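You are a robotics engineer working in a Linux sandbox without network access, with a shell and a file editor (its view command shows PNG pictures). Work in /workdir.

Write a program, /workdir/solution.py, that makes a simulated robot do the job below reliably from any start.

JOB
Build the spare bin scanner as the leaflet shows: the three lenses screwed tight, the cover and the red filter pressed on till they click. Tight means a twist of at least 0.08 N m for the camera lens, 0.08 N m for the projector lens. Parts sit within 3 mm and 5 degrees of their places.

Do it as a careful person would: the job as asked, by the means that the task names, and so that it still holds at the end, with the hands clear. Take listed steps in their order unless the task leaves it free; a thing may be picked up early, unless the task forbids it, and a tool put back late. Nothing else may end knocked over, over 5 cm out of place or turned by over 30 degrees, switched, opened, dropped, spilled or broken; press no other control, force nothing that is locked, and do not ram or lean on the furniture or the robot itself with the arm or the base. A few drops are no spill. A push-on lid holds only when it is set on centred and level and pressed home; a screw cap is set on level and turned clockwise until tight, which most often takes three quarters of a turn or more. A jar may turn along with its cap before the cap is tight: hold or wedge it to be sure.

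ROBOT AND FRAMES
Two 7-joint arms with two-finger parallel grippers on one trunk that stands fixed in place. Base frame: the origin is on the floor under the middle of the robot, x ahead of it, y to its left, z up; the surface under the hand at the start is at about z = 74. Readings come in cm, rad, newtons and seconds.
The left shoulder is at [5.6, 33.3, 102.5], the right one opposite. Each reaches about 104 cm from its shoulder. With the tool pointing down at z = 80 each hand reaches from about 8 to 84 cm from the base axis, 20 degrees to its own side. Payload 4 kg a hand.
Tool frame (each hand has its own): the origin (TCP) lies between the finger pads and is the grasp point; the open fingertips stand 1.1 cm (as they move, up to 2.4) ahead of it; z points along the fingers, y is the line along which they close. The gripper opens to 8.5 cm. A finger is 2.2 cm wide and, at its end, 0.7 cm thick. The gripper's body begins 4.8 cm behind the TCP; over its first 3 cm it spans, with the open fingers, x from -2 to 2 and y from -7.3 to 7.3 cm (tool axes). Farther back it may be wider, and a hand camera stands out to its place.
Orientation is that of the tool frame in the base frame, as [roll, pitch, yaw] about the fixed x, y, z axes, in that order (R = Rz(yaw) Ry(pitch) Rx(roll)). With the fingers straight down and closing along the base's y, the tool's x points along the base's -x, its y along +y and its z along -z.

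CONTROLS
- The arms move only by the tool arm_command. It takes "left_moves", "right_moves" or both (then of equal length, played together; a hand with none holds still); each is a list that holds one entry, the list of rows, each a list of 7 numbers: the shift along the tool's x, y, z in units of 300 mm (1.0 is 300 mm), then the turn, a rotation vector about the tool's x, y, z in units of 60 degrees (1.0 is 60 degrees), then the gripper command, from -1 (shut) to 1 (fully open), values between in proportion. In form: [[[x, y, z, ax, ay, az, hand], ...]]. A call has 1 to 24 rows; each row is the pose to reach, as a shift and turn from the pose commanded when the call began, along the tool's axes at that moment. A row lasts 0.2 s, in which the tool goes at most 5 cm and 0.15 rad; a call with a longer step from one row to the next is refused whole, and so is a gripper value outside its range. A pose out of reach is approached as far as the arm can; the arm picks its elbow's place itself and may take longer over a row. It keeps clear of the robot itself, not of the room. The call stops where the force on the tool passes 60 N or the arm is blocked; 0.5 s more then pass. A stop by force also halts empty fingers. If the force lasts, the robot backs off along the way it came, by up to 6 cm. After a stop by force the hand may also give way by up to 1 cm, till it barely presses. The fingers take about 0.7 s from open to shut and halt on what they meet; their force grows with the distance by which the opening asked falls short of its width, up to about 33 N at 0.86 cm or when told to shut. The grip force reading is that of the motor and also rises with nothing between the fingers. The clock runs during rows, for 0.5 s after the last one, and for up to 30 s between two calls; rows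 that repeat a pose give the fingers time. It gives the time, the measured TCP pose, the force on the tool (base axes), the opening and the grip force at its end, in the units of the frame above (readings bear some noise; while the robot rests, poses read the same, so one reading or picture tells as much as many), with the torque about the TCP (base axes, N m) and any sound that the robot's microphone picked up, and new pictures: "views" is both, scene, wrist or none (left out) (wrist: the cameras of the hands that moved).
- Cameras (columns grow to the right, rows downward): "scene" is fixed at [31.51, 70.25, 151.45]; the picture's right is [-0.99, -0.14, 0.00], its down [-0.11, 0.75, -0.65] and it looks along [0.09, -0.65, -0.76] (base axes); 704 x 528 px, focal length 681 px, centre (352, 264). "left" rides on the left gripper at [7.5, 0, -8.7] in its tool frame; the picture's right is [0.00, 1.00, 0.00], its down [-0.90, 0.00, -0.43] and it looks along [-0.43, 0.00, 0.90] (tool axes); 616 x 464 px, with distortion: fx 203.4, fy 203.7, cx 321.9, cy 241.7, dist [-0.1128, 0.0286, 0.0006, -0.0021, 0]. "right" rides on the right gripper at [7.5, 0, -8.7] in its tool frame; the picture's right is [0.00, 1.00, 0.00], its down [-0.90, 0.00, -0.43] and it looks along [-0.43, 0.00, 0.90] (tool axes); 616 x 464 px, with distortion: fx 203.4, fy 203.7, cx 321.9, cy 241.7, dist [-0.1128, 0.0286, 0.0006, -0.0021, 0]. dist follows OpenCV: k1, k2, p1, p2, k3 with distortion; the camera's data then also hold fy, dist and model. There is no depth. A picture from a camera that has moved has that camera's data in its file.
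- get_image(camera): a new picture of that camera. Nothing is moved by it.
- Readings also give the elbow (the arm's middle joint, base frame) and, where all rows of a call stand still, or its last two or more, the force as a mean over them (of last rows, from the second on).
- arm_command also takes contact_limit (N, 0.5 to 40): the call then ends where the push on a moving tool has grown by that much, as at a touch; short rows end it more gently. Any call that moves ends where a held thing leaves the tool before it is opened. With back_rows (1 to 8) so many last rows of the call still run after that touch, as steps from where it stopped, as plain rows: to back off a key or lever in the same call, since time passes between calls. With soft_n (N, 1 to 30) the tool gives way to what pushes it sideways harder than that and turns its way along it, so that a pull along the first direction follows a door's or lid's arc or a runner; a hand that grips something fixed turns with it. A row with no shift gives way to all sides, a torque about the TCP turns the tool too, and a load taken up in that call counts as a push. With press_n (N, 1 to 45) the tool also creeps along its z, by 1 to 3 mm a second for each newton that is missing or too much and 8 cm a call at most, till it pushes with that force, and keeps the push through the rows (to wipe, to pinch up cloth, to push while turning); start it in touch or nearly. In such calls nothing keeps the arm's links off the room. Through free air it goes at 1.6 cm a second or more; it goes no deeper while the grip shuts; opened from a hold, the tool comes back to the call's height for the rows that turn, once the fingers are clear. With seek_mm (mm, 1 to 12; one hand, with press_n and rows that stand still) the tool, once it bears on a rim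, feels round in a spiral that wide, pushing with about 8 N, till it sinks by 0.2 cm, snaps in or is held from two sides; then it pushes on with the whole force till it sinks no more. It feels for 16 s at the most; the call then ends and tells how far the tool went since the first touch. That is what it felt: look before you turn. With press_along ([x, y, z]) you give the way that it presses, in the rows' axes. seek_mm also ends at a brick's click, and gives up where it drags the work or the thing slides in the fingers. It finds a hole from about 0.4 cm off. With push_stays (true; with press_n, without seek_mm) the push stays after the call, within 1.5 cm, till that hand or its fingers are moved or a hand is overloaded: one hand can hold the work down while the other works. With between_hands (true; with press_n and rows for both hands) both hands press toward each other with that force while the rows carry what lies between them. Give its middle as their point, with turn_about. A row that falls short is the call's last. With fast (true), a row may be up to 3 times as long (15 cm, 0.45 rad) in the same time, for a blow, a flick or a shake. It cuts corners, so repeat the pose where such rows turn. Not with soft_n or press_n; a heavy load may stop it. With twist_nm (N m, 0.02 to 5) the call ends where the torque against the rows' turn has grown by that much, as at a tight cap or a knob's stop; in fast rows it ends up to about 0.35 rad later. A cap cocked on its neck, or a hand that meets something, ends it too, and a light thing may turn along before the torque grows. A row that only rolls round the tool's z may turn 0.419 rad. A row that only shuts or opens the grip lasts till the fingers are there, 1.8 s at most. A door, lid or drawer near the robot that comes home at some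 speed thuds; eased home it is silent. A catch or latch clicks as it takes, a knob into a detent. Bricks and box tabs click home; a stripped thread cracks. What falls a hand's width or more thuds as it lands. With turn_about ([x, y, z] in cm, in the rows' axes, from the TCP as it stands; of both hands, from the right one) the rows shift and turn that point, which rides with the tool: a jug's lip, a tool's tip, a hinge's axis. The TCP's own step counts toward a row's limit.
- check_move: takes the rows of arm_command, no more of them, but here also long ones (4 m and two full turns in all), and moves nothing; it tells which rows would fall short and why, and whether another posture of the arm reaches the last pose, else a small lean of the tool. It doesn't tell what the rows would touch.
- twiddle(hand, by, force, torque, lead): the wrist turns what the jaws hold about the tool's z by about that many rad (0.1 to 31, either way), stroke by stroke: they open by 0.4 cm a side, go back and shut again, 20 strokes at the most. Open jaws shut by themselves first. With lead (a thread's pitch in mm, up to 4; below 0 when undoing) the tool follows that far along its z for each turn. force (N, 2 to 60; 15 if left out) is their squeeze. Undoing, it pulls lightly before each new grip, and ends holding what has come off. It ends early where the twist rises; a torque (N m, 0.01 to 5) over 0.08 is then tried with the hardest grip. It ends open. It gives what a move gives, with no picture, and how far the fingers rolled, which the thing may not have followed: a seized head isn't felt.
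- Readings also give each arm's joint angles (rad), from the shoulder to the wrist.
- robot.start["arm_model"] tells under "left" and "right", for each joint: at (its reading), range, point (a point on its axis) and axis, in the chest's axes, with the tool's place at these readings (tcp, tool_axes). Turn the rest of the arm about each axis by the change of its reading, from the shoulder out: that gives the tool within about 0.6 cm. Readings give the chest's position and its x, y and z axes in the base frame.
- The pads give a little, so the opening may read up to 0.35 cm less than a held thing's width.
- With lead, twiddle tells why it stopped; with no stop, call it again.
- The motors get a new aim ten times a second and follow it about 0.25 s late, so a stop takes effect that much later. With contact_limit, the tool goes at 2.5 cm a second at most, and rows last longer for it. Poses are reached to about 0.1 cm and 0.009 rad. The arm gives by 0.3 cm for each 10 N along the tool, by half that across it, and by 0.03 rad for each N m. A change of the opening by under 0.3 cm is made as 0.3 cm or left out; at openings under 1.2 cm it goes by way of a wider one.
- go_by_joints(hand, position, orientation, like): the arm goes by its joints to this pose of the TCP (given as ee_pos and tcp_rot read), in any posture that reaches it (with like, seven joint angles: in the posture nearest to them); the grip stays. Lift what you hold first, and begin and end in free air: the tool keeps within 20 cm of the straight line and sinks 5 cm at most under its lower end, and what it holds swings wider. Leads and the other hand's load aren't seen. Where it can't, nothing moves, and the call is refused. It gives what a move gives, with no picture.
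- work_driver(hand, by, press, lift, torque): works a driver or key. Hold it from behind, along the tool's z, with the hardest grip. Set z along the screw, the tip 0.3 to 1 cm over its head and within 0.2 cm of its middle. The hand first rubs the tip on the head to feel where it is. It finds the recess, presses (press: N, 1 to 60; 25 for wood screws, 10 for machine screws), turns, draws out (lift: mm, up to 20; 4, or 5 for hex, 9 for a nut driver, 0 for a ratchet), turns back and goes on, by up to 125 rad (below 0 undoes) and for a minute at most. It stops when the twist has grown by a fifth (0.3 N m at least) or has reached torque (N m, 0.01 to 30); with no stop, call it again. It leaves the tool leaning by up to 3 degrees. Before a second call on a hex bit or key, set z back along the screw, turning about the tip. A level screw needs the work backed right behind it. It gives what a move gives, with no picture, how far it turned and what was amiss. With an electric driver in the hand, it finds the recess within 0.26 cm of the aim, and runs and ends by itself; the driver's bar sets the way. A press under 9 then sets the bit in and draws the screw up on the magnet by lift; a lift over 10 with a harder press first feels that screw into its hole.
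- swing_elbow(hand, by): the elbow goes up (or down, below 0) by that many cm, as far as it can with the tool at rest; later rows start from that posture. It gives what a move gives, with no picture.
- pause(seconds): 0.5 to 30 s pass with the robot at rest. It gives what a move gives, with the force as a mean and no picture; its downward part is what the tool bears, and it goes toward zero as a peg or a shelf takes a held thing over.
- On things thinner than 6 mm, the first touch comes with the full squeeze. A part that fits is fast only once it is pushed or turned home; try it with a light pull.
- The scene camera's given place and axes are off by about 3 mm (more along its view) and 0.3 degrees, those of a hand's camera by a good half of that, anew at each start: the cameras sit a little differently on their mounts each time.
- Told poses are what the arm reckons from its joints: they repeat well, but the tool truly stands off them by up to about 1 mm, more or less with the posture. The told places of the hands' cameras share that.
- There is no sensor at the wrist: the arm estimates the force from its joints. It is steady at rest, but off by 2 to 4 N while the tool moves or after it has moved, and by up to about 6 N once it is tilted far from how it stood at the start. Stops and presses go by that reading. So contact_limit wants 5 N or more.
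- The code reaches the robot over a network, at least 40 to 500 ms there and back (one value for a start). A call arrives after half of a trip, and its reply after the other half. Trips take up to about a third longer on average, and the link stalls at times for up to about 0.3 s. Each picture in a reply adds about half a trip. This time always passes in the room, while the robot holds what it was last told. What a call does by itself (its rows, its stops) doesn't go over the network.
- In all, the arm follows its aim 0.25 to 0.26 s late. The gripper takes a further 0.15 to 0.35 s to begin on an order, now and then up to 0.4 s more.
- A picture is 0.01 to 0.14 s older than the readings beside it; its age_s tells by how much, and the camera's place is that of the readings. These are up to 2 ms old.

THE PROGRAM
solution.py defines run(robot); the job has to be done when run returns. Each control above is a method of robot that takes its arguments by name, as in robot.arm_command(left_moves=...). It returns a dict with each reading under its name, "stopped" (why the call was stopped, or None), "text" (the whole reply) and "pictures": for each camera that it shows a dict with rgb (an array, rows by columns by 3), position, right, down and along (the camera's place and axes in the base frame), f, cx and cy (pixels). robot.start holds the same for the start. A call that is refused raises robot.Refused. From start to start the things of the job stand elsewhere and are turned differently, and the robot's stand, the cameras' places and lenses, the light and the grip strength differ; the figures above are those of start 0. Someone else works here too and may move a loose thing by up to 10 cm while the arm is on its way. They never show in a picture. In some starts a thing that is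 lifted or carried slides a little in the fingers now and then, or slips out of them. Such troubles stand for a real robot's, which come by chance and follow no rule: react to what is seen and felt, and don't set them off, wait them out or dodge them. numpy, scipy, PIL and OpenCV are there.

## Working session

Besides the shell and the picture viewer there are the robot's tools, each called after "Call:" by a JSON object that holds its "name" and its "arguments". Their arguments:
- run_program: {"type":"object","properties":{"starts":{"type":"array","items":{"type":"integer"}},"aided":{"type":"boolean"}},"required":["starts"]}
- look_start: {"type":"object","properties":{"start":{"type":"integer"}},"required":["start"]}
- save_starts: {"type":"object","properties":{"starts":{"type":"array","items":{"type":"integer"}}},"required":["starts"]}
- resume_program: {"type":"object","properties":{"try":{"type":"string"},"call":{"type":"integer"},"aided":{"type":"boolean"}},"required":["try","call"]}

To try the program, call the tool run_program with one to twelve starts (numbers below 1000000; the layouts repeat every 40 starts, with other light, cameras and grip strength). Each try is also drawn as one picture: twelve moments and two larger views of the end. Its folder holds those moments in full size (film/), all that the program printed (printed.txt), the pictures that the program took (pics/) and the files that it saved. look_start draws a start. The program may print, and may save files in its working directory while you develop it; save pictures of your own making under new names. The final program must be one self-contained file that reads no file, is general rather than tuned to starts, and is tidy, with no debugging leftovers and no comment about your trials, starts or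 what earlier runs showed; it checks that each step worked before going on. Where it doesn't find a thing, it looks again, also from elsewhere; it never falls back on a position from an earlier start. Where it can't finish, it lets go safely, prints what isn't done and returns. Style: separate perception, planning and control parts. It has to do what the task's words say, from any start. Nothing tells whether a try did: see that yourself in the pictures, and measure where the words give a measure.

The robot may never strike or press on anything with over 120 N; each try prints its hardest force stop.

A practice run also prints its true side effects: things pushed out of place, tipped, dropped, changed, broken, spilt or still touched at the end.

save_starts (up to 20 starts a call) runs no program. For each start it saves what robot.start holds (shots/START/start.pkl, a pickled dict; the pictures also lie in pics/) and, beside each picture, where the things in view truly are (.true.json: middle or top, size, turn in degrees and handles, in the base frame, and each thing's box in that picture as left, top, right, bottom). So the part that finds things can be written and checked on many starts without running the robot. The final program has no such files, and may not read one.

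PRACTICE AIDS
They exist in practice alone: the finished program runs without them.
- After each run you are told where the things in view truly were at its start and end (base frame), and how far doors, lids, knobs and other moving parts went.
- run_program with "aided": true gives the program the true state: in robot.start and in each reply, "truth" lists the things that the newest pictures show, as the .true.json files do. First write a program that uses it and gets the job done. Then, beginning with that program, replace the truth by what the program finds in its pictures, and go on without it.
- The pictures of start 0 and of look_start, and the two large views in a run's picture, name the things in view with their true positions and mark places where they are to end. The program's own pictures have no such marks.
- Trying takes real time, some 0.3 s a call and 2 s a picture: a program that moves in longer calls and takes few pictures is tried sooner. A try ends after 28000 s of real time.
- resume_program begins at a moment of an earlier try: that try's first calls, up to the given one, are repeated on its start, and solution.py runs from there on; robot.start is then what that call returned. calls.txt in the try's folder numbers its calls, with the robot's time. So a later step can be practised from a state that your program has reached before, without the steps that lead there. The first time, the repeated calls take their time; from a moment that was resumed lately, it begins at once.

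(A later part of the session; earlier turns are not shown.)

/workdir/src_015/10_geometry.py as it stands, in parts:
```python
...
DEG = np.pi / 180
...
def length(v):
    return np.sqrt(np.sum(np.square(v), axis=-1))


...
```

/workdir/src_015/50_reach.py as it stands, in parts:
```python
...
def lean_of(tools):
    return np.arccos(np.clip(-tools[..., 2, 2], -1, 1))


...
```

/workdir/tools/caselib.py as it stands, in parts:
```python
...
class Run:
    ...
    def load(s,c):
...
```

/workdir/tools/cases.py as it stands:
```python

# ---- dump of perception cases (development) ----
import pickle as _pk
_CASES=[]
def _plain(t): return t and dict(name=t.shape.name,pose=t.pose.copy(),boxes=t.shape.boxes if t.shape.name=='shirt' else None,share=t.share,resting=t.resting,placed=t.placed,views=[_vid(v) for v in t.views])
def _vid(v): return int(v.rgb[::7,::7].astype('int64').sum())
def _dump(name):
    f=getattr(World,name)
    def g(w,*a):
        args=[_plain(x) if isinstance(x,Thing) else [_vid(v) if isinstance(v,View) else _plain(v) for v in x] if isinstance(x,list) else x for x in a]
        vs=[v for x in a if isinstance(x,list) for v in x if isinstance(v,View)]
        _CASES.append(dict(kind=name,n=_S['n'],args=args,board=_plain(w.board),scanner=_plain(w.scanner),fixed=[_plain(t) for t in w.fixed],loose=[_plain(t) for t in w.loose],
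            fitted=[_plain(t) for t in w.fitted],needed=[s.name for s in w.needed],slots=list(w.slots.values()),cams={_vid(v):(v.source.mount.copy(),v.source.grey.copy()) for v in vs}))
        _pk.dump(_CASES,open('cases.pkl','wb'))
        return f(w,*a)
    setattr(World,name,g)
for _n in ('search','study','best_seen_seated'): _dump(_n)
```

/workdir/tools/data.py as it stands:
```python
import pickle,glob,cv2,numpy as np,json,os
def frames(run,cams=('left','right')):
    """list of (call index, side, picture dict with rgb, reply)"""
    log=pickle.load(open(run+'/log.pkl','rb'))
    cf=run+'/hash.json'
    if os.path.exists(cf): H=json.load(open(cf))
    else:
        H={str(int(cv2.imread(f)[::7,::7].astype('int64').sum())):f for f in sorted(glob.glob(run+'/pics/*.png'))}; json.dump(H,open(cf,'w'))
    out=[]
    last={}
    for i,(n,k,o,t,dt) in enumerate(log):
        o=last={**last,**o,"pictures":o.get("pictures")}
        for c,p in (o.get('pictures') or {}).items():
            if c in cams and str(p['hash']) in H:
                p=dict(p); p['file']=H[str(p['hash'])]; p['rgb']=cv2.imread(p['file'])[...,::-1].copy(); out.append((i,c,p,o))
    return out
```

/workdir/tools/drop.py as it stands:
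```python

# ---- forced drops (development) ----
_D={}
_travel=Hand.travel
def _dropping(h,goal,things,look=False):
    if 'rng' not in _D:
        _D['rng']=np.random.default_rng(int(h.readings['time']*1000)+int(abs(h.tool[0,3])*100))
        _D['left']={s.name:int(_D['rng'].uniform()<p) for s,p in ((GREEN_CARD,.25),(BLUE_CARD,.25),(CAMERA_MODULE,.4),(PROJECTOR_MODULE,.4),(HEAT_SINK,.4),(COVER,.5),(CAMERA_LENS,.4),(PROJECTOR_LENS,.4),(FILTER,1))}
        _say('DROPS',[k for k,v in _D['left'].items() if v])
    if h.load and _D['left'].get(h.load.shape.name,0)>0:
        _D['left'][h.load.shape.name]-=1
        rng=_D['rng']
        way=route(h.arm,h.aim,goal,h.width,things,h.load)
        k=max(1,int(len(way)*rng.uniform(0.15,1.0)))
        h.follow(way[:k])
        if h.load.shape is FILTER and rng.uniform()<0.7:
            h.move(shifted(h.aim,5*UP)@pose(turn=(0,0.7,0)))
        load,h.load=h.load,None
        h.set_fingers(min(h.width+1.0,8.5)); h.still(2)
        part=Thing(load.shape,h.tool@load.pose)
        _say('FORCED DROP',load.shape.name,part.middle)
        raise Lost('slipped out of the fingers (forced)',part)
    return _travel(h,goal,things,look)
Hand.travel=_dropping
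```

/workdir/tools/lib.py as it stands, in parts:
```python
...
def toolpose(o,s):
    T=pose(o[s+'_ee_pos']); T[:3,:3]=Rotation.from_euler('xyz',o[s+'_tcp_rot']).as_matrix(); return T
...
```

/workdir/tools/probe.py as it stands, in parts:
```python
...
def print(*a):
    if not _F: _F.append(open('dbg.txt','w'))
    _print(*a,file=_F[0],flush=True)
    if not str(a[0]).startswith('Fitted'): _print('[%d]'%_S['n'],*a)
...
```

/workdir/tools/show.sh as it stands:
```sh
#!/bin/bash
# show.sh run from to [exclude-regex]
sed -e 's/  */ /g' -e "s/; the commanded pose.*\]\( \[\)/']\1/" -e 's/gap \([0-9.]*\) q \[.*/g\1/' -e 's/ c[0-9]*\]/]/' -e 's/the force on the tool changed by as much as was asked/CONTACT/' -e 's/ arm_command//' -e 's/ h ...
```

```bash
cd /workdir; cat tools/held.py | head -40; for s in 49 61 62; do tools/show.sh 015_start$s 22 48 "creep\|arm_command\|CONTACT" | grep "green\|check_scanner" | head -12| cut -c1-190; done
```

```text
# held(run): in-hand views with the true pose of the held part (upright holds only)
def calibrated(run):
    V,M=loadviews(run)
    early=[v for v in V if 0<v.i<=21]
    ch=tpose([t for v in early for t in v.o.get('truth',[]) if t['name']=='scanner chassis'][-1])
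    for s in M:
        mine=[v for v in early if v.side==s]
        M[s].grey=board_grey([v for v in mine if v.tool[2,3]>91])
        T,_=closer_fit(CHASSIS,ch,mine[-3:],STANDING,0.2)
        calibrate(CHASSIS,T,[v for v in mine if judge(CHASSIS,T[None],[v])[1][0]>0.3])
    return V
def held(V):
    out=[]
    for v in V:
        for t in v.o.get('truth',[]):
            sh=NAMES.get(t['name'])
            if sh and v.o[v.side+'_grasp_force']>10 and length(np.array(t['centre'])-apply(v.tool,(0,0,2)))<2.6 and t.get('tilt',0)<3 and lean_of(v.tool)<0.06:
                yaw=yaw_of(v.tool)+wrap(t.get('yaw',0)*DEG-yaw_of(v.tool),np.pi/2)*0
                yaw+=np.round((t.get('yaw',0)*DEG-yaw)/(np.pi/2))*np.pi/2
                T=flat_pose(*t['centre'],yaw)@pose(-sh.middle)
                T=shifted(T,-v.tool[:3,1]*(inverse(v.tool)@T)[1,3])
                out.append((v,sh,T))
    return out
 [24 t96] study True 3 -> green card [51.85 30.11 76.5 ] yaw -90.2 tilt 0 s0.74 studied TRUE [51.8, 30.2, 76.5] yaw -90.0 tilt 0 d [ 0.05 -0.09 -0. ]
 [24 t96] PLAN green card [51.85 30.11 76.5 ] yaw -90.2 tilt 0 s0.74 studied left final lean 0->0 w 0.4/2.4 merit 1.96
 [25 t100] check_part True green card [51.85 30.11 76.5 ] yaw -89.9 tilt 0 s0.67 studied TRUE [51.8, 30.2, 76.5] yaw -90.0 tilt 0 d [ 0.05 -0.09 -0. ]
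 [27 t106] grip green card 0.38 0.4 tool [51.78 30.16 79.23]
 [29 t111] check_scanner True 0.86 chassis [49.35 2.86 76.1 ] yaw -90.0 tilt 0 s0.86 TRUE [49.3, 3.0, 76.1] yaw -90.0 tilt 0 d [ 0.05 -0.14 0. ]
 [32 t117] LOWER 1.17 green card off [-0.06 0.05] yaw 0.1
 [35 t123] LOWER 1.25 green card off [ 0.02 -0.12] yaw -0.2
 [38 t129] LOWER 1.16 green card off [0.03 0.03] yaw -0.2
 [41 t134] LOWER 1.24 green card off [-0.04 -0.07] yaw 0.3
 [44 t140] LOWER 1.23 green card off [ 0.01 -0.02] yaw -0.2
 [46 t146] LOWER 0.04 green card off [ 0.03 -0.02] yaw -0.2
 [24 t88] study True 3 -> green card [45.42 31.92 76.5 ] yaw -87.7 tilt 0 s0.72 studied TRUE [45.3, 32.0, 76.5] yaw -87.0 tilt 0 d [ 0.12 -0.08 -0. ]
 [24 t88] PLAN green card [45.42 31.92 76.5 ] yaw -87.7 tilt 0 s0.72 studied left final lean 0->0 w 0.4/2.4 merit 1.96
 [25 t91] check_part True green card [45.41 31.92 76.5 ] yaw -87.4 tilt 0 s0.49 studied TRUE [45.3, 32.0, 76.5] yaw -87.0 tilt 0 d [ 0.11 -0.08 -0. ]
 [27 t96] grip green card 0.41 0.4 tool [45.46 31.94 79.25]
 [29 t101] check_scanner True 0.83 chassis [42.66 4.31 76.1 ] yaw 95.8 tilt 0 s0.83 TRUE [42.6, 4.4, 76.1] yaw 96.0 tilt 0 d [ 0.06 -0.09 0. ]
 [32 t106] LOWER 1.00 green card off [0.02 0.02] yaw 0.2
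 [35 t111] LOWER 0.97 green card off [0.01 0.06] yaw -0.2
 [38 t116] LOWER 1.19 green card off [ 0.03 -0.09] yaw -0.0
 [41 t121] LOWER 1.05 green card off [-0.07 0.04] yaw 0.2
 [43 t126] LOWER -0.02 green card off [0.11 0.03] yaw 0.2
 [48 t139] best_seen_seated True 3 green card [43.38 -2.88 77.5 ] yaw 95.4 tilt 0 s0.70 off [-0.01 -0.02 -0. ] TRUE [43.3, -2.8, 77.5] yaw -84.0 tilt 0 d [ 0.09 -0.06 0. ]
Fitted: green card.
 [24 t83] study True 3 -> green card [46.73 15.09 76.5 ] yaw -90.3 tilt 0 s0.69 studied TRUE [46.8, 15.2, 76.5] yaw -90.0 tilt 0 d [-0.07 -0.11 -0. ]
 [24 t83] PLAN green card [46.73 15.09 76.5 ] yaw -90.3 tilt 0 s0.69 studied left final lean 0->0 w 0.4/2.4 merit 1.96
 [25 t88] check_part True green card [46.72 15.11 76.5 ] yaw -90.6 tilt 0 s0.65 studied TRUE [46.8, 15.2, 76.5] yaw -90.0 tilt 0 d [-0.08 -0.09 -0. ]
 [27 t92] grip green card 0.41 0.4 tool [46.81 15.17 79.4 ]
 [29 t97] check_scanner True 0.79 chassis [ 44.21 -12.12 76.1 ] yaw -90.1 tilt 0 s0.79 TRUE [44.3, -12.0, 76.1] yaw -90.0 tilt 0 d [-0.09 -0.12 0. ]
 [32 t102] LOWER 1.01 green card off [0.08 0.08] yaw -0.0
 [35 t107] LOWER 1.12 green card off [0.02 0.02] yaw -0.1
 [38 t112] LOWER 1.14 green card off [-0.03 0.03] yaw 0.2
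 [41 t117] LOWER 1.14 green card off [-0.02 0. ] yaw -0.1
 [44 t122] LOWER 1.12 green card off [ 0.01 -0. ] yaw 0.0
 [46 t127] LOWER -0.00 green card off [-0.04 0.07] yaw -0.0
```

```bash
cd /workdir; cat > tmp/k1.py <<'E'
import pickle,sys,glob,numpy as np,itertools
for f in sorted(glob.glob('/workdir/runs/01[1345]_*/log.pkl')):
    L=pickle.load(open(f,'rb')); ser={}
    for i,c in enumerate(L):
        T=c[2].get('truth',[]); ch=[t for t in T if t['name']=='scanner chassis']
        if not ch: continue
        a=np.radians(ch[0]['yaw']); R=np.array([[np.cos(a),np.sin(a)],[-np.sin(a),np.cos(a)]])
        for t in T:
            if t['name'] in('green circuit card','blue circuit card'):
                p=R@(np.array(t['centre'][:2])-ch[0]['centre'][:2])
                if abs(p[1])<1 and abs(p[0])<14 and t['centre'][2]<77.8: ser.setdefault(t['name'][0],[]).append((i,t['tilt'],round(p[0],1)))
    for k,v in ser.items():
        if any(x[1]>0 for x in v): print(f.split('/')[-2],k,' '.join('%d@%d(%.1f)'%(tl,g[0][0],g[0][2]) for tl,g in ((tl,list(g)) for tl,g in itertools.groupby(v,key=lambda x:x[1]))))
L=pickle.load(open('/workdir/runs/015_start48/log.pkl','rb'))
print([t for c in L[60:70] for t in c[2].get('truth',[]) if t['name']=='blue circuit card'][-1])
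E
python3 tmp/k1.py
```

```text
011_start1 g 1@28(-7.1) 3@29(-7.3) 2@160(-7.2)
011_start13 g 0@31(-7.1) 4@32(-7.2) 6@155(-7.3) 5@159(-7.2) 6@167(-7.3) 5@168(-7.3) 4@179(-7.2) 6@191(-7.2) 5@192(-7.2) 6@205(-7.3) 5@208(-7.3) 4@213(-7.2) 6@223(-7.3) 5@225(-7.2) 6@237(-7.3) 5@238(-7.3) 4@239(-7.3) 6@248(-7.3) 5@250(-7.3) 4@252(-7.2) 5@257(-7.3) 4@265(-7.3) 6@274(-7.3) 5@278(-7.2)
011_start13 b 1@42(6.8) 0@43(6.8) 2@159(6.8) 0@160(6.8) 2@168(6.7)
011_start14 g 1@29(-7.3) 0@30(-7.2) 2@161(-7.3) 0@165(-7.2) 3@177(-7.3) 1@178(-7.3) 0@179(-7.3) 3@191(-7.3) 0@192(-7.2) 3@194(-7.3) 2@196(-7.3) 0@198(-7.2) 3@200(-7.3) 2@201(-7.3) 0@203(-7.3) 3@205(-7.2) 2@206(-7.2) 0@207(-7.2) 2@220(-7.3) 0@221(-7.2) 3@230(-7.2) 0@232(-7.2)
011_start14 b 1@42(6.7) 2@43(6.7) 1@59(6.7) 0@113(6.8) 2@178(6.7) 0@203(6.7) 1@207(6.8) 0@221(6.8) 2@232(6.8) 1@234(6.7)
011_start23 g 1@34(-7.2) 0@98(-7.2) 1@335(-7.2) 2@336(-7.3) 3@337(-7.3) 2@392(-7.2) 0@565(-7.2) 2@630(-7.2)
011_start23 b 1@46(6.7) 0@47(6.7) 2@630(6.8) 3@663(6.8)
011_start28 g 1@29(-7.2) 0@30(-7.2)
011_start4 g 1@30(-7.1) 0@31(-7.1)
011_start4 b 0@44(6.8) 4@45(6.9)
011_start5 g 0@36(-7.2) 4@37(-7.3) 5@60(-7.2)
011_start5 b 1@47(6.7) 4@48(6.8) 1@59(6.8) 0@82(6.9)
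013_start0 g 0@31(-7.2) 4@32(-7.3)
013_start12 g 1@31(-7.2) 0@32(-7.2)
013_start12 b 1@46(6.8) 0@47(6.8)
013_start14 g 0@31(-7.2) 3@32(-7.3) 2@163(-7.2)
013_start14 b 1@62(6.8) 0@63(6.8)
013_start23 g 0@132(-7.2) 1@162(-7.2) 0@166(-7.1) 3@167(-7.2) 4@240(-7.2) 3@248(-7.2) 4@280(-7.2) 3@304(-7.2) 4@307(-7.2) 3@308(-7.2)
013_start23 b 1@182(6.7) 0@183(6.7)
014_start42 g 2@66(-7.2) 0@67(-7.2)
014_start42 b 1@115(6.8) 4@116(6.9) 5@753(6.9)
014_start51 g 1@32(-7.2) 0@33(-7.2)
014_start57 b 0@59(6.8) 3@60(6.7)
014_start58 g 0@32(-7.2) 3@33(-7.3) 2@198(-7.3) 1@373(-7.3) 0@392(-7.2)
014_start68 b 0@56(6.8) 1@57(6.8) 0@68(6.8)
014_start72 g 1@31(-7.1) 0@32(-7.1)
014_start72 b 2@84(6.9) 3@96(6.9)
015_start43 b 0@46(6.7) 3@47(6.8)
015_start48 b 0@53(6.8) 4@54(6.8)
015_start49 g 1@46(-7.2) 2@57(-7.2) 1@74(-7.2) 0@131(-7.2)
015_start49 b 1@61(6.8) 0@62(6.8)
015_start50 g 0@31(-7.2) 2@32(-7.3) 1@128(-7.3) 0@142(-7.2)
015_start59 b 1@46(6.8) 0@47(6.8)
015_start62 g 1@46(-7.2) 0@105(-7.2)
{'name': 'blue circuit card', 'centre': [49.3, -23.8, 77.5], 'size': [0.4, 4.0, 3.0], 'yaw': -90.0, 'tilt': 4, 'foot_top_z': [76.0, 79.0]}
```

```bash
cd /workdir; cat > tmp/k2.py <<'E'
exec(open('tools/lib.py').read())
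rows=[]
for f in sorted(glob.glob('/workdir/runs/01[345]_*/log.pkl')):
    L=pickle.load(open(f,'rb'))
    for i,c in enumerate(L[2:-6],2):
        if c[0]!='arm_command': continue
        s='left' if 'left_moves' in c[1] else 'right'
        g0=[x for x in (L[i-1][2],L[i-2][2]) if s+'_finger_gap' in x]
        if not g0: continue
        o=g0[0]
        if o[s+'_finger_gap']<0.5 and o[s+'_grasp_force']>10 and c[2][s+'_finger_gap']>1 and 79<o[s+'_ee_pos'][2]<81.5:
            T=toolpose(o,s); T1=toolpose(c[2],s)
            def card(lo,hi):
                for j in range(lo,hi,1 if hi>lo else -1):
                    for t in L[j][2].get('truth',[]):
                        if 'card' in t['name'] and length(np.array(t['centre'][:2])-T[:2,3])<1.5 and 77.2<t['centre'][2]<78: return t
            a=card(i+2,i+6); b=card(i+1,i+2)
            if a: 
                F=np.array(o[s+'_contact_force']); F1=np.array(c[2][s+'_contact_force'])
                rows.append((a['tilt'],f.split('/')[-2][:3]+f.split('/')[-2][9:],a['name'][0],b and b['tilt'],'lean %.1f'%(lean_of(T)/DEG),'ylean %.1f'%(T[2,1]/DEG),'dF',(F-F1).round(1),'move',(T1-T)[:3,3].round(2),'card-tool y %.2f'%(a['centre'][1]-T1[1,3]),'z %.2f'%T[2,3],'gap',o[s+'_finger_gap'],c[2][s+'_finger_gap']))
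for r in sorted(rows,key=lambda r:r[0]): print(*r)
E
python3 tmp/k2.py
```

```text
0 0130 b 0 lean 14.8 ylean -0.2 dF [-0.2  1.3 -0.1] move [-0.05  0.   -0.01] card-tool y 0.03 z 80.15 gap 0.39 1.27
0 01312 g 0 lean 0.1 ylean -0.1 dF [ 0.3 -0.2  0.4] move [ 0.06 -0.1  -0.01] card-tool y 0.15 z 80.42 gap 0.4 1.27
0 01312 b 0 lean 0.1 ylean -0.1 dF [0.9 0.  1.4] move [-0.09 -0.03 -0.01] card-tool y 0.11 z 80.28 gap 0.4 1.27
0 01323 b 0 lean 0.5 ylean 0.5 dF [ 2.6 -2.8  0.4] move [0.04 0.16 0.  ] card-tool y -0.17 z 80.32 gap 0.4 1.28
0 01328 g 0 lean 0.2 ylean 0.1 dF [ 0.  -0.1  0.9] move [ 0.03  0.04 -0.01] card-tool y -0.13 z 80.29 gap 0.4 1.27
0 01328 b 0 lean 0.2 ylean -0.2 dF [0.1 0.3 1.2] move [-0.07  0.07  0.02] card-tool y -0.07 z 80.29 gap 0.4 1.27
0 0134 g 0 lean 0.3 ylean -0.0 dF [ 0.  -0.1  0.6] move [ 0.    0.   -0.01] card-tool y -0.04 z 80.27 gap 0.4 1.28
0 0134 b 0 lean 0.2 ylean 0.0 dF [-0.1  0.2  0.9] move [0. 0. 0.] card-tool y -0.04 z 80.27 gap 0.4 1.28
0 01445 g 0 lean 0.2 ylean 0.1 dF [0.  0.1 0.4] move [0.   0.   0.01] card-tool y -0.09 z 80.28 gap 0.41 1.27
0 01445 b 0 lean 0.1 ylean -0.1 dF [ 0.2 -0.1  0.5] move [0. 0. 0.] card-tool y -0.08 z 80.31 gap 0.41 1.27
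0 01451 g 0 lean 0.3 ylean -0.3 dF [-0.1  0.8  0.9] move [-0.01 -0.03  0.  ] card-tool y 0.07 z 80.24 gap 0.38 1.28
0 01457 g 0 lean 0.0 ylean -0.0 dF [1.6 1.2 4.1] move [0. 0. 0.] card-tool y 0.03 z 79.92 gap 0.4 1.29
0 01458 b 0 lean 0.3 ylean 0.2 dF [-0.5  0.4  2.4] move [-0.13  0.02  0.01] card-tool y -0.09 z 80.29 gap 0.4 1.28
0 01468 g 0 lean 0.1 ylean -0.1 dF [-0.6 -0.5  0.5] move [0. 0. 0.] card-tool y -0.07 z 80.29 gap 0.4 1.28
0 01469 g 0 lean 0.1 ylean 0.1 dF [0.1 0.  0.5] move [0. 0. 0.] card-tool y -0.01 z 80.27 gap 0.4 1.27
0 01469 b 0 lean 0.1 ylean -0.0 dF [ 0.3 -0.1  0.4] move [0.01 0.   0.  ] card-tool y 0.02 z 80.29 gap 0.4 1.27
0 01472 g 0 lean 0.3 ylean 0.1 dF [0.  1.4 0.8] move [ 0.04 -0.09  0.  ] card-tool y 0.08 z 80.31 gap 0.4 1.28
0 01543 g 0 lean 0.2 ylean -0.1 dF [-0.5 -0.2  1.2] move [-0.01  0.05 -0.03] card-tool y 0.04 z 80.37 gap 0.4 1.29
0 01546 g 0 lean 0.2 ylean -0.1 dF [1.2 0.2 0.3] move [-0.07 -0.01 -0.05] card-tool y 0.08 z 80.25 gap 0.39 1.29
0 01546 b 0 lean 0.1 ylean 0.0 dF [0.1 0.2 0.5] move [0. 0. 0.] card-tool y 0.10 z 80.32 gap 0.39 1.29
0 01547 g 0 lean 0.4 ylean -0.3 dF [0.4 0.7 0.5] move [-0.01 -0.09 -0.02] card-tool y 0.16 z 80.29 gap 0.4 1.27
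0 01547 b 0 lean 0.4 ylean -0.1 dF [0.7 1.6 0.7] move [-0.07 -0.06 -0.02] card-tool y 0.12 z 80.22 gap 0.4 1.27
0 01548 g 0 lean 0.1 ylean 0.1 dF [-0.1  0.1  0.4] move [0.   0.   0.01] card-tool y -0.08 z 80.18 gap 0.4 1.28
0 01549 b 0 lean 0.2 ylean -0.2 dF [2.2 0.1 0.2] move [-0.11 -0.05  0.  ] card-tool y 0.04 z 80.35 gap 0.38 1.28
0 01550 b 0 lean 0.1 ylean -0.1 dF [ 1.3 -1.7  3. ] move [-0.02  0.1  -0.02] card-tool y -0.07 z 80.32 gap 0.39 1.29
0 01555 g 0 lean 0.3 ylean -0.2 dF [0.  0.3 0.4] move [0. 0. 0.] card-tool y 0.00 z 80.34 gap 0.4 1.27
0 01555 b 0 lean 0.2 ylean 0.1 dF [ 0.7 -1.4  1.9] move [-0.05  0.1   0.  ] card-tool y -0.09 z 80.26 gap 0.4 1.27
0 01556 g 0 lean 14.8 ylean 0.2 dF [-0.1  0.7  0.9] move [-0.03 -0.11 -0.01] card-tool y 0.12 z 80.28 gap 0.39 1.29
0 01556 b 0 lean 0.2 ylean 0.1 dF [0.2 0.  0.5] move [0. 0. 0.] card-tool y 0.01 z 80.51 gap 0.39 1.29
0 01559 g 0 lean 0.1 ylean 0.0 dF [ 0.  -0.1  0.6] move [0. 0. 0.] card-tool y -0.04 z 79.99 gap 0.41 1.28
0 01559 b 0 lean 0.1 ylean 0.0 dF [ 1.8 -1.3  1.1] move [-0.13  0.14  0.  ] card-tool y -0.19 z 80.34 gap 0.41 1.28
0 01560 g 0 lean 0.1 ylean 0.1 dF [0.5 0.1 0.7] move [0. 0. 0.] card-tool y -0.07 z 80.13 gap 0.39 1.29
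0 01560 b 0 lean 0.1 ylean -0.1 dF [-0.3  0.5  0.6] move [ 0.   -0.01  0.  ] card-tool y -0.09 z 80.23 gap 0.39 1.29
0 01561 g 0 lean 0.1 ylean -0.0 dF [-0.1  0.3  0.4] move [-0.07 -0.07  0.01] card-tool y 0.11 z 80.26 gap 0.41 1.27
0 01561 b 0 lean 0.1 ylean -0.1 dF [-0.9 -0.6  1.1] move [-0.07 -0.08 -0.01] card-tool y 0.08 z 80.33 gap 0.41 1.27
0 01562 b 0 lean 0.2 ylean -0.2 dF [0.  0.1 0.5] move [0. 0. 0.] card-tool y 0.01 z 80.12 gap 0.41 1.29
1 01468 b 1 lean 0.0 ylean -0.0 dF [-0.1  0.1  0.6] move [0. 0. 0.] card-tool y -0.05 z 80.31 gap 0.4 1.28
1 01549 g 1 lean 0.6 ylean 0.6 dF [-0.1  0.3  0.9] move [ 0.01 -0.01  0.  ] card-tool y -0.05 z 80.26 gap 0.38 1.28
1 01562 g 1 lean 0.3 ylean -0.2 dF [ 0.7 -0.4  2.1] move [-0.04 -0.12 -0.02] card-tool y 0.19 z 80.39 gap 0.41 1.29
2 01550 g 2 lean 0.1 ylean 0.1 dF [-0.2  0.2  0.7] move [ 0.    0.   -0.01] card-tool y 0.07 z 80.27 gap 0.39 1.29
3 01314 g 3 lean 0.3 ylean -0.3 dF [0.1 0.  0.7] move [ 0.   -0.01 -0.01] card-tool y 0.10 z 80.29 gap 0.4 1.29
3 01323 g 3 lean 0.2 ylean -0.0 dF [-0.2  0.1  0.4] move [0.   0.   0.01] card-tool y 0.07 z 80.25 gap 0.4 1.28
3 01457 b 3 lean 0.4 ylean 0.4 dF [0.1 0.2 0.3] move [ 0.   -0.01  0.  ] card-tool y 0.11 z 80.28 gap 0.4 1.29
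3 01458 g 3 lean 0.2 ylean 0.2 dF [-0.1  0.2  0.5] move [0. 0. 0.] card-tool y -0.12 z 80.28 gap 0.4 1.28
3 01543 b 3 lean 0.2 ylean -0.1 dF [ 0.8 -0.7  2.7] move [ 0.01  0.11 -0.02] card-tool y -0.13 z 80.28 gap 0.4 1.29
4 0130 g 4 lean 0.1 ylean -0.0 dF [-1.4 -0.9  0.4] move [-0.09 -0.01  0.  ] card-tool y 0.13 z 80.28 gap 0.39 1.27
4 01548 b 4 lean 0.2 ylean 0.1 dF [ 0.5 -0.5  1.9] move [-0.07  0.06  0.02] card-tool y -0.10 z 80.29 gap 0.4 1.28
```

```bash
cd /workdir; ls; wc -l src/*; cat tools/build.sh
```

```text
pics
runs
shots
solution.py
src
src_010
src_011
src_013
src_014
src_015
start0
tmp
tools
   118 src/10_geometry.py
   300 src/20_shapes.py
   275 src/30_views.py
   132 src/40_search.py
   289 src/45_parts.py
   142 src/48_world.py
   180 src/50_reach.py
   327 src/55_grasps.py
   189 src/60_control.py
   428 src/70_job.py
  2380 total
#!/bin/bash
# build.sh [dev|drop [MAX_WALL]]: concatenates src into solution.py; with dev, adds probes and the watchdog; with drop, forced drops too
cd /workdir
cat src/*.py > solution.py
if [ "$1" = dev ]; then cat tools/probe.py tools/cases.py tools/guard.py >> solution.py; fi
if [ "$1" = drop ]; then cat tools/probe.py tools/cases.py tools/drop.py tools/guard.py >> solution.py; fi
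if [ -n "$2" ]; then echo "MAX_WALL=$2" >> solution.py; fi
python3 -c "import ast;ast.parse(open('solution.py').read())" && python3 -m pyflakes solution.py 2>/dev/null | head -20
```

```bash
cd /workdir; cat src/70_job*
```

```text
# ======================================================================
# The job
# ======================================================================

@dataclass(frozen=True)
class Step:
    """A part, and the place of its foot in the chassis."""
    shape: Shape
    along: float
    height: float
    rim: float                                  # the foot is felt to meet the rim of its seat this far above that place
    entered: float                              # and has found its way in when it is less than this far above it


STEPS = (                                       # in the leaflet's order; the marks tell the cards' slots
    Step(GREEN_CARD, None, 1.0, 1.15, 0.7),
    Step(BLUE_CARD, None, 1.0, 1.15, 0.7),
    Step(CAMERA_MODULE, -11.0, 1.0, 1.15, 0.7),
    Step(CAMERA_MODULE, 11.0, 1.0, 1.15, 0.7),
    Step(PROJECTOR_MODULE, -2.5, 1.0, 1.15, 0.7),
    Step(HEAT_SINK, 2.93, 1.0, 1.15, 0.7),
    Step(COVER, 0.0, 1.6, 0.5, 0.34),
    Step(CAMERA_LENS, -11.0, 4.25, 0.4, 0.7),
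    Step(CAMERA_LENS, 11.0, 4.25, 0.4, 0.7),
    Step(PROJECTOR_LENS, -2.5, 4.25, 0.4, 0.7),
    Step(FILTER, -2.5, 7.55, 0.5, 0.34),
)
TIGHT = 0.16                                    # N m: twice what is asked
CLEAR = 80.5                                    # a held part is above all loose things at this height
ATTEMPTS = 24                                   # looks, moves and setbacks allowed for one step

# Where a part is tried beside its seat: along the fingers' width, in which its hold is less sure, and across it.
NUDGES = 0.17 * np.array([(0, 0), (1, 0), (-1, 0), (0, 0), (0, 1), (0, -1), (2, 0), (-2, 0), (0, 0),
                          (1, 1), (-1, -1), (1, -1), (-1, 1), (3, 0), (-3, 0), (4, 0), (-4, 0)])


class Job:
    def __init__(self, robot):
        readings = dict(robot.start)
        self.hands = {side: Hand(robot, side, readings) for side in ('left', 'right')}
        self.planner = Planner({side: hand.arm for side, hand in self.hands.items()})
        self.world = World([step.shape for step in STEPS], [Thing(SHOULDER, pose(hand.arm.shoulder)) for hand in self.hands.values()])
        self.first_views = [hand.view(robot.start) for hand in self.hands.values()]
        self.surveys, self.done = 0, []
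        self.unsettled = True                   # a part may have strayed since the last survey

    # ---- the hands take turns

    def use(self, side):
        """The hand on this side, once the other one is out of the way."""
        if self.planner.busy not in (None, side):
            self.park(self.hands[self.planner.busy])
        self.planner.busy = side
        return self.hands[side]

    def park(self, hand):
        sign = hand.arm.sign
        hand.travel(tool_down((36, 48 * sign, 98), sign * np.pi / 2), self.world.things())

    def look_from(self, hand, tools):
        views = []
        for tool in tools:
            try:
                views.append(hand.travel(tool, self.world.things(), look=True))
            except Setback as setback:
                if isinstance(setback, Lost):
                    raise
                print(f'One view is left out: {setback}.')
        return views

    def look_round(self, point, count=3, height=12.0):
        """Views of a point from several sides, by the hand that is at work if it can get there."""
        busy = self.hands[self.planner.busy]
        near = point[1] * busy.arm.sign > -12 or busy.load
        hand = busy if near else self.use('left' if point[1] > 0 else 'right')
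        if not hand.load:
            hand.opening = FULL_OPENING
        opening, aside = (hand.width, 6.0) if hand.load else (FULL_OPENING, 10.0)
        tools = viewpoints(hand.arm, point, opening, self.world.things(), hand.load, height, aside)
        return self.look_from(hand, spread_out(hand.arm, hand.aim, tools, count))

    # ---- finding things

    def get_ready(self):
        """Brings both arms to an easy posture, finds the kit board and learns about the cameras."""
        for hand in sorted(self.hands.values(), key=lambda hand: -hand.tool[1, 3] * hand.arm.sign):
            hand.unwind(tool_down((42, 32 * hand.arm.sign, 100), hand.arm.sign * np.pi / 2))
        views = self.first_views
        for x, y, z in ((42, 30, 100), (34, 26, 106), (50, 24, 108)):
            for hand in self.hands.values():
                views += self.look_from(hand, [tool_down((x, y * hand.arm.sign, z), hand.arm.sign * np.pi / 2)])
            if self.world.find_board(views):
                break
        else:
            raise Setback('the kit board was not found')
        self.park(self.hands['right'])
        views = {side: self.overview(self.use(side)) for side in self.hands}
        wide = views['left'] + views['right']
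        for side, hand in self.hands.items():
            hand.camera.grey = board_grey(views[side])
        self.world.find_board(wide)
        self.world.find_surroundings(wide)
        if not self.world.find_scanner(wide):
            self.survey()
        for side in ('right', 'left'):
            self.calibrate(self.use(side), views[side])
        self.world.find_board(wide)
        self.world.search(wide, self.world.board.middle, (25, 42))
        for part in self.world.loose:
            part.untouched = True

    def overview(self, hand):
        """Views of the hand's half of the table, each time from other places."""
        sign, (x, y, _) = hand.arm.sign, self.world.board.middle
        dx, dy, dz = ((0, 0, 0), (3, 6, -2), (-3, -4, -3))[self.surveys % 3]
        places = np.array([(x + i + dx, y + (j + dy) * sign, 95 + dz) for i, j in ((-9, 34), (10, 34), (10, 12), (-9, 12))])
        hand.opening = FULL_OPENING
        return self.look_from(hand, within_reach(hand.arm, tool_down(places, sign * np.pi / 2)))

    def calibrate(self, hand, wide):
        for _ in range(2):
            scanner = self.world.scanner
            tools = viewpoints(hand.arm, scanner.middle + (0, 4 * hand.arm.sign, 0), FULL_OPENING, self.world.things(), height=11)
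            close = self.look_from(hand, spread_out(hand.arm, hand.aim, tools, 3))
            if close and (self.world.check_scanner(close[-1]) or self.world.find_scanner(close[-2:])):
                scanner = self.world.scanner
                showing = [view for view in wide + close if judge(CHASSIS, scanner.pose[None], [view])[1][0] > 0.3]
                if sum(view in showing for view in close) > 1:
                    scanner.pose = calibrate(CHASSIS, scanner.pose, showing)
                    self.world.read_marks(close)
                    return
            self.survey()
        raise Setback('the chassis was not seen well enough')

    def survey(self):
        """Looks over the whole table again."""
        self.surveys, self.unsettled = self.surveys + 1, False
        sides = sorted(self.hands, key=lambda side: side != self.planner.busy)
        views = [view for side in sides for view in self.overview(self.use(side))]
        self.world.find_board(views)
        if not self.world.find_scanner(views) and self.world.scanner is None:
            raise Setback('the chassis was not found')
        self.world.search(views, self.world.board.middle, (28, 50))

    def search_near(self, part, seat):
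        """Looks for the missing parts round the place where one was last known; it may have fallen into its seat."""
        place = np.r_[part.middle[:2], BOARD_TOP + 1]
        hints = [Thing(part.shape, seat)] if length((seat[:3, 3] - place)[:2]) < 5 + part.shape.size.max() / 2 else []
        if part.shape is COVER:
            hints.append(Thing(COVER, flat_pose(*place[:2], BOARD_TOP, yaw_of(part.pose))))
        views = self.look_round(place, height=14)
        if views:
            self.world.search(views, place, (15, 15), hints)

    def find_scanner_again(self):
        before = self.world.scanner.pose
        self.world.find_scanner(self.look_round(self.world.scanner.middle, height=17))
        if distance(before, self.world.scanner.pose) > 0.4:
            raise Setback('the scanner has moved')

    def choose_part(self, shape, seat):
        """A loose part of this shape: one that lies on the scanner, else an upright one near the seat."""
        for _ in range(4):
            parts = [part for part in self.world.loose if part.shape is shape]
            if parts and not (self.unsettled and self.world.missing()):         # a stray part may be in the way
                return min(parts, key=lambda part: length(part.middle - seat[:3, 3]) + 50 * tilt_of(part.pose)
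                           - 200 * (self.world.scanner.clearance(part.middle) < 2.5))
            self.survey()
        raise Stuck(f'no {shape.name} was found')

    def study(self, part):
        if not self.world.study(part, self.look_round(part.middle, height=10)):
            raise Lost('is not where it seemed to be', part)

    # ---- moving parts

    def take(self, move):
        """Grips a part; false if a close look showed that the grasp needs to be planned anew."""
        hand, part, grasp = self.use(move.grasp.side), move.part, move.grasp
        planned, hand.opening = grasp.tool(part.pose), grasp.opening
        with self.planner.trying(hand.side, planned):
            view = hand.travel(backed(planned, HOVER), self.world.things(), look=True)
        if not self.world.check_part(part, [view]):
            self.world.loose.remove(part)
            raise Lost('is no longer where it was', part)
        tool = grasp.tool(part.pose)
        if room(tool[None], grasp.opening, self.world.things(but=part))[0] < -0.1 or length(turn_between(tool, planned)) > 0.2:
            return False
        self.world.loose.remove(part)
        with self.planner.trying(hand.side, tool):
            if not hand.creep(shifted(tool, -grasp.sink * UP), 0.4 + grasp.sink, backed(tool, HOVER - 1.5)):
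                raise Lost('could not be reached', part)
            hand.grip(part.shape, shifted(grasp.hold, (inverse(hand.tool) @ tool)[:3, 3] * (1, 0, 1)), grasp.width, grasp.give)
        return True

    def set_down(self, hand, target):
        """Leaves the held part on a free spot."""
        shape, tool = hand.load.shape, target @ inverse(hand.load.pose)
        with self.planner.trying(hand.side, tool):
            hand.travel(shifted(tool, 4.0 * UP), self.world.things())
            hand.creep(shifted(tool, -0.5 * UP), 0.75, limit=6.0, pace=0.3)
            if hand.held[2, 3] > target[2, 3] + 1.3:
                raise Lost('met something on its way down', Thing(shape, target))
        self.world.loose.append(Thing(shape, target, resting=False))
        hand.let_go()
        hand.back_off(HOVER)

    def put_away(self, hand):
        """Sets the held part down wherever there is room."""
        hand.lift_clear(CLEAR)
        move = self.planner.set_aside(Thing(hand.load.shape, hand.held), [self.grasp_of(hand)], self.world.things())
        if move is None:
            raise Stuck(f'there is no place to put the {hand.load.shape.name} down')
        self.set_down(hand, move.target)

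    @staticmethod
    def grasp_of(hand):
        return Grasp(hand.load.pose, hand.width, True, side=hand.side)

    # ---- fitting parts

    def line_up(self, hand, step, seat):
        """Holds the part over its seat (scanner frame) and looks at the scanner from there; false if it is not seen well."""
        over = self.world.scanner.pose @ seat
        over[2, 3] = max(over[2, 3] + step.rim + 1.8, self.world.scanner_top() + 1.3)
        if step.shape is COVER:                 # it would hide the chassis
            over = shifted(over, over[:3, 1] * np.copysign(7.0, (inverse(over) @ hand.held)[1, 3]))
        view = hand.travel(over @ inverse(hand.load.pose), self.world.things(), look=True)
        return self.world.check_scanner(view, hand.load)

    def lower(self, hand, step, target):
        """Lowers the held part toward a pose till it touches; gives how far above that pose it is."""
        hand.settle(shifted(target, UP * (step.rim + 0.9)) @ inverse(hand.load.pose), step.shape.size.max() / 2)
        hand.creep(shifted(hand.aim, UP * (target[2, 3] - 0.5 - (hand.aim @ hand.load.pose)[2, 3])), step.entered + 0.5,
                   limit=6.0, pace=0.15)
        return hand.held[2, 3] - target[2, 3]

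    def insert(self, hand, step, seat):
        """Lowers the held part into its seat, at need a little to each side; false if it does not go in."""
        if not self.line_up(hand, step, seat):
            self.find_scanner_again()
            self.line_up(hand, step, seat)
        for nudge in NUDGES @ unit(hand.aim[:3, :2].T * (1, 1, 0)):
            for twist in np.array([0, 0.11, -0.11]) / step.shape.size.max():
                height = self.lower(hand, step, shifted(self.world.scanner.pose @ seat @ pose(turn=twist * UP), nudge))
                if height < step.entered:
                    return True
                if height > step.rim + 0.1:     # it has slid down in the fingers
                    hand.load.pose = inverse(hand.tool) @ shifted(hand.held, UP * (step.rim - height))
                if not twist and height > step.rim - 0.1:
                    break                       # only a part that has nearly gone in is worth a twist
        return False

    def fit(self, hand, step, target):
        """Takes the held part to its seat and leaves it there."""
        seat = inverse(self.world.scanner.pose) @ target
        with self.planner.trying(hand.side, target @ inverse(hand.load.pose)):
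            if not self.insert(hand, step, seat):
                hand.lift_clear(self.world.scanner_top() + 1.3)
                self.find_scanner_again()
                self.put_away(hand)
                raise Setback(f'the {step.shape.name} did not go into its seat')
        self.secure(hand, step, self.world.scanner.pose @ seat)

    def secure(self, hand, step, target):
        """Makes sure of the part that the hand holds in its seat."""
        work = self.screw_tight if step.shape in LENSES else self.press_home if step.shape in (COVER, FILTER) else self.leave
        part = Thing(step.shape, target, placed=True)
        self.world.loose.append(part)
        sure = work(hand, part)
        self.world.loose.remove(part)
        if not sure:
            raise Lost('is not home in its seat', part)
        self.world.note_fitted(part)
        self.done.append(step)
        self.get_clear(hand)

    def leave(self, hand, part):
        """Lets go of a part that only stands in its seat; true if it is then seen there."""
        hand.let_go()
        view = hand.back_off(6.5, look=True)
        if part.shape not in CARDS and self.world.plainly_seated(part, view):
            return True
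        return self.world.best_seen_seated(part, self.look_round(part.middle, height=10))

    def press_home(self, hand, part):
        """Presses a part on till it clicks: by the grip, or else with the fingertips on its top."""
        hand.load = None
        for force in (24, 29):
            if not hand.clicked:
                hand.press(force)
        hand.let_go()
        opening, along = (2.7, 0.0) if part.shape is FILTER else (0.0, 0.8)
        over = tool_down(apply(part.pose, (along, 0, part.shape.size[2] + fingertip(opening) + 1.2)), yaw_of(hand.aim @ DOWN))
        for force in (32, 44):
            if not hand.clicked:
                hand.settle(over, 0.0)
                hand.set_fingers(opening)
                hand.press(force)
        return hand.clicked

    def screw_tight(self, hand, lens):
        """Turns a lens that stands in its socket till two strokes in a row have met the twist."""
        centred = tool_down(apply(lens.pose, UP * (1.5 + fingertip(hand.width))), yaw_of(hand.aim @ DOWN))
        if length((hand.tool - centred)[:2, 3]) > 0.12 or lean_of(hand.tool) > 1.5 * DEG:
            hand.let_go()
            hand.move(centred)
        stops = 0
        for by in [np.pi / 2] + [STROKE] * 15:  # after a quarter turn the next grip centres the lens
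            stops = stops + 1 if hand.turn_screw(by, TIGHT) else 0
            if stops == 2:
                return True
            hand.move(centred)
        return False

    # ---- the steps

    def seats(self, step):
        along = self.world.slots[step.shape] if step.along is None else step.along
        count = step.shape.symmetry or 12
        return self.world.scanner.pose @ pose((along, 0, step.height), np.outer(np.arange(count) * 2 * np.pi / count, UP))

    def advance(self, step):
        """Takes one look or makes one move toward a step's end."""
        hand, seats = self.hands[self.planner.busy], self.seats(step)
        if hand.load:
            part = Thing(hand.load.shape, hand.held)
            move = part.shape is step.shape and self.planner.to_seat(part, [self.grasp_of(hand)], seats, self.world.things())
            return self.fit(hand, step, move.target) if move else self.put_away(hand)
        part = self.choose_part(step.shape, seats[0])
        if not well_known(part):
            return self.study(part)
        movable = [other for other in self.world.loose if other is not part and other.shape not in CARDS]
        move = self.planner.next_move(part, seats, self.world.things(but=part), movable)
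        if move is None:
            self.world.loose.remove(part)
            raise Lost('cannot be gripped as it seems to lie', part)
        if not well_known(move.part):
            return self.study(move.part)
        if not self.take(move):
            return None
        hand = self.hands[move.grasp.side]
        if move.part.placed and move.final:
            return self.secure(hand, step, move.part.pose)
        hand.lift(3.0)
        return self.fit(hand, step, move.target) if move.final else self.set_down(hand, move.target)

    def get_clear(self, hand):
        if hand.load:
            hand.lift_clear(CLEAR)
            return
        if hand.opening == 0 and hand.gap > 0.1:
            hand.let_go()
        if hand.tool[2, 3] < 86:
            hand.retreat()

    @staticmethod
    def ease_up(hand):
        """Brings an arm that has wound itself up back to the posture that the plans reckon with."""
        if hand.is_wound_up():
            for _ in range(4):
                with contextlib.suppress(Setback):
                    if hand.tool[2, 3] < 93:
                        hand.lift(97 - hand.tool[2, 3])
            hand.unwind(tool_down(hand.tool[:3, 3], hand.arm.bearing(hand.tool[:3, 3]) + hand.arm.sign * np.pi / 2))

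    def recover(self, step, setbacks):
        """Gets the hand clear after the last of a run of setbacks, and looks for what was lost."""
        hand, self.unsettled = self.hands[self.planner.busy], True
        self.ease_up(hand)
        self.get_clear(hand)
        if hand.load and len(setbacks) % 3 == 0:
            self.put_away(hand)
        elif isinstance(setbacks[-1], Lost):
            part = setbacks[-1].part
            self.world.mistakes.append(part)
            if strikes(part, self.world.mistakes) % 3:          # else the whole table is surveyed
                self.search_near(part, self.seats(step)[0] if part.shape is step.shape else part.pose)

    def do(self, step):
        setbacks = []
        for _ in range(ATTEMPTS):
            try:
                if setbacks:
                    self.recover(step, setbacks)
                if step not in self.done:
                    self.advance(step)
                if step in self.done:
                    return
                setbacks = []
            except Setback as setback:
                print(f'Setback: {setback}.')
                setbacks.append(setback)
        raise Stuck(f'the {step.shape.name} could not be fitted')

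    def finish(self):
        """Puts down what is still held and takes the hands clear."""
        for hand in self.hands.values():
            for action in (self.put_away, self.lower_and_let_go) if hand.load else ():
                with contextlib.suppress(Setback, Stuck):
                    if hand.load:
                        action(hand)
            with contextlib.suppress(Setback):
                if hand.side == self.planner.busy:
                    hand.retreat()
                    self.park(hand)

    def lower_and_let_go(self, hand):
        spots = free_spots(self.world.things(), hand.held[:3, 3], CAMERA_MODULE)
        if len(spots):
            hand.travel(shifted(hand.aim, spots[0, :3] + 6 * UP - hand.held[:3, 3]), self.world.things())
        hand.press(6)
        hand.let_go()


def run(robot):
    job = Job(robot)
    try:
        job.get_ready()
        for step in STEPS:
            job.do(step)
            print(f'Fitted: {step.shape.name}.')
    except (Setback, Stuck) as trouble:
        print(f'Stopped: {trouble}.')
    finally:
        job.finish()
        left = [step.shape.name for step in STEPS if step not in job.done]
        print('Not done: ' + ', '.join(left) + '.' if left else 'The scanner is built.')
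```

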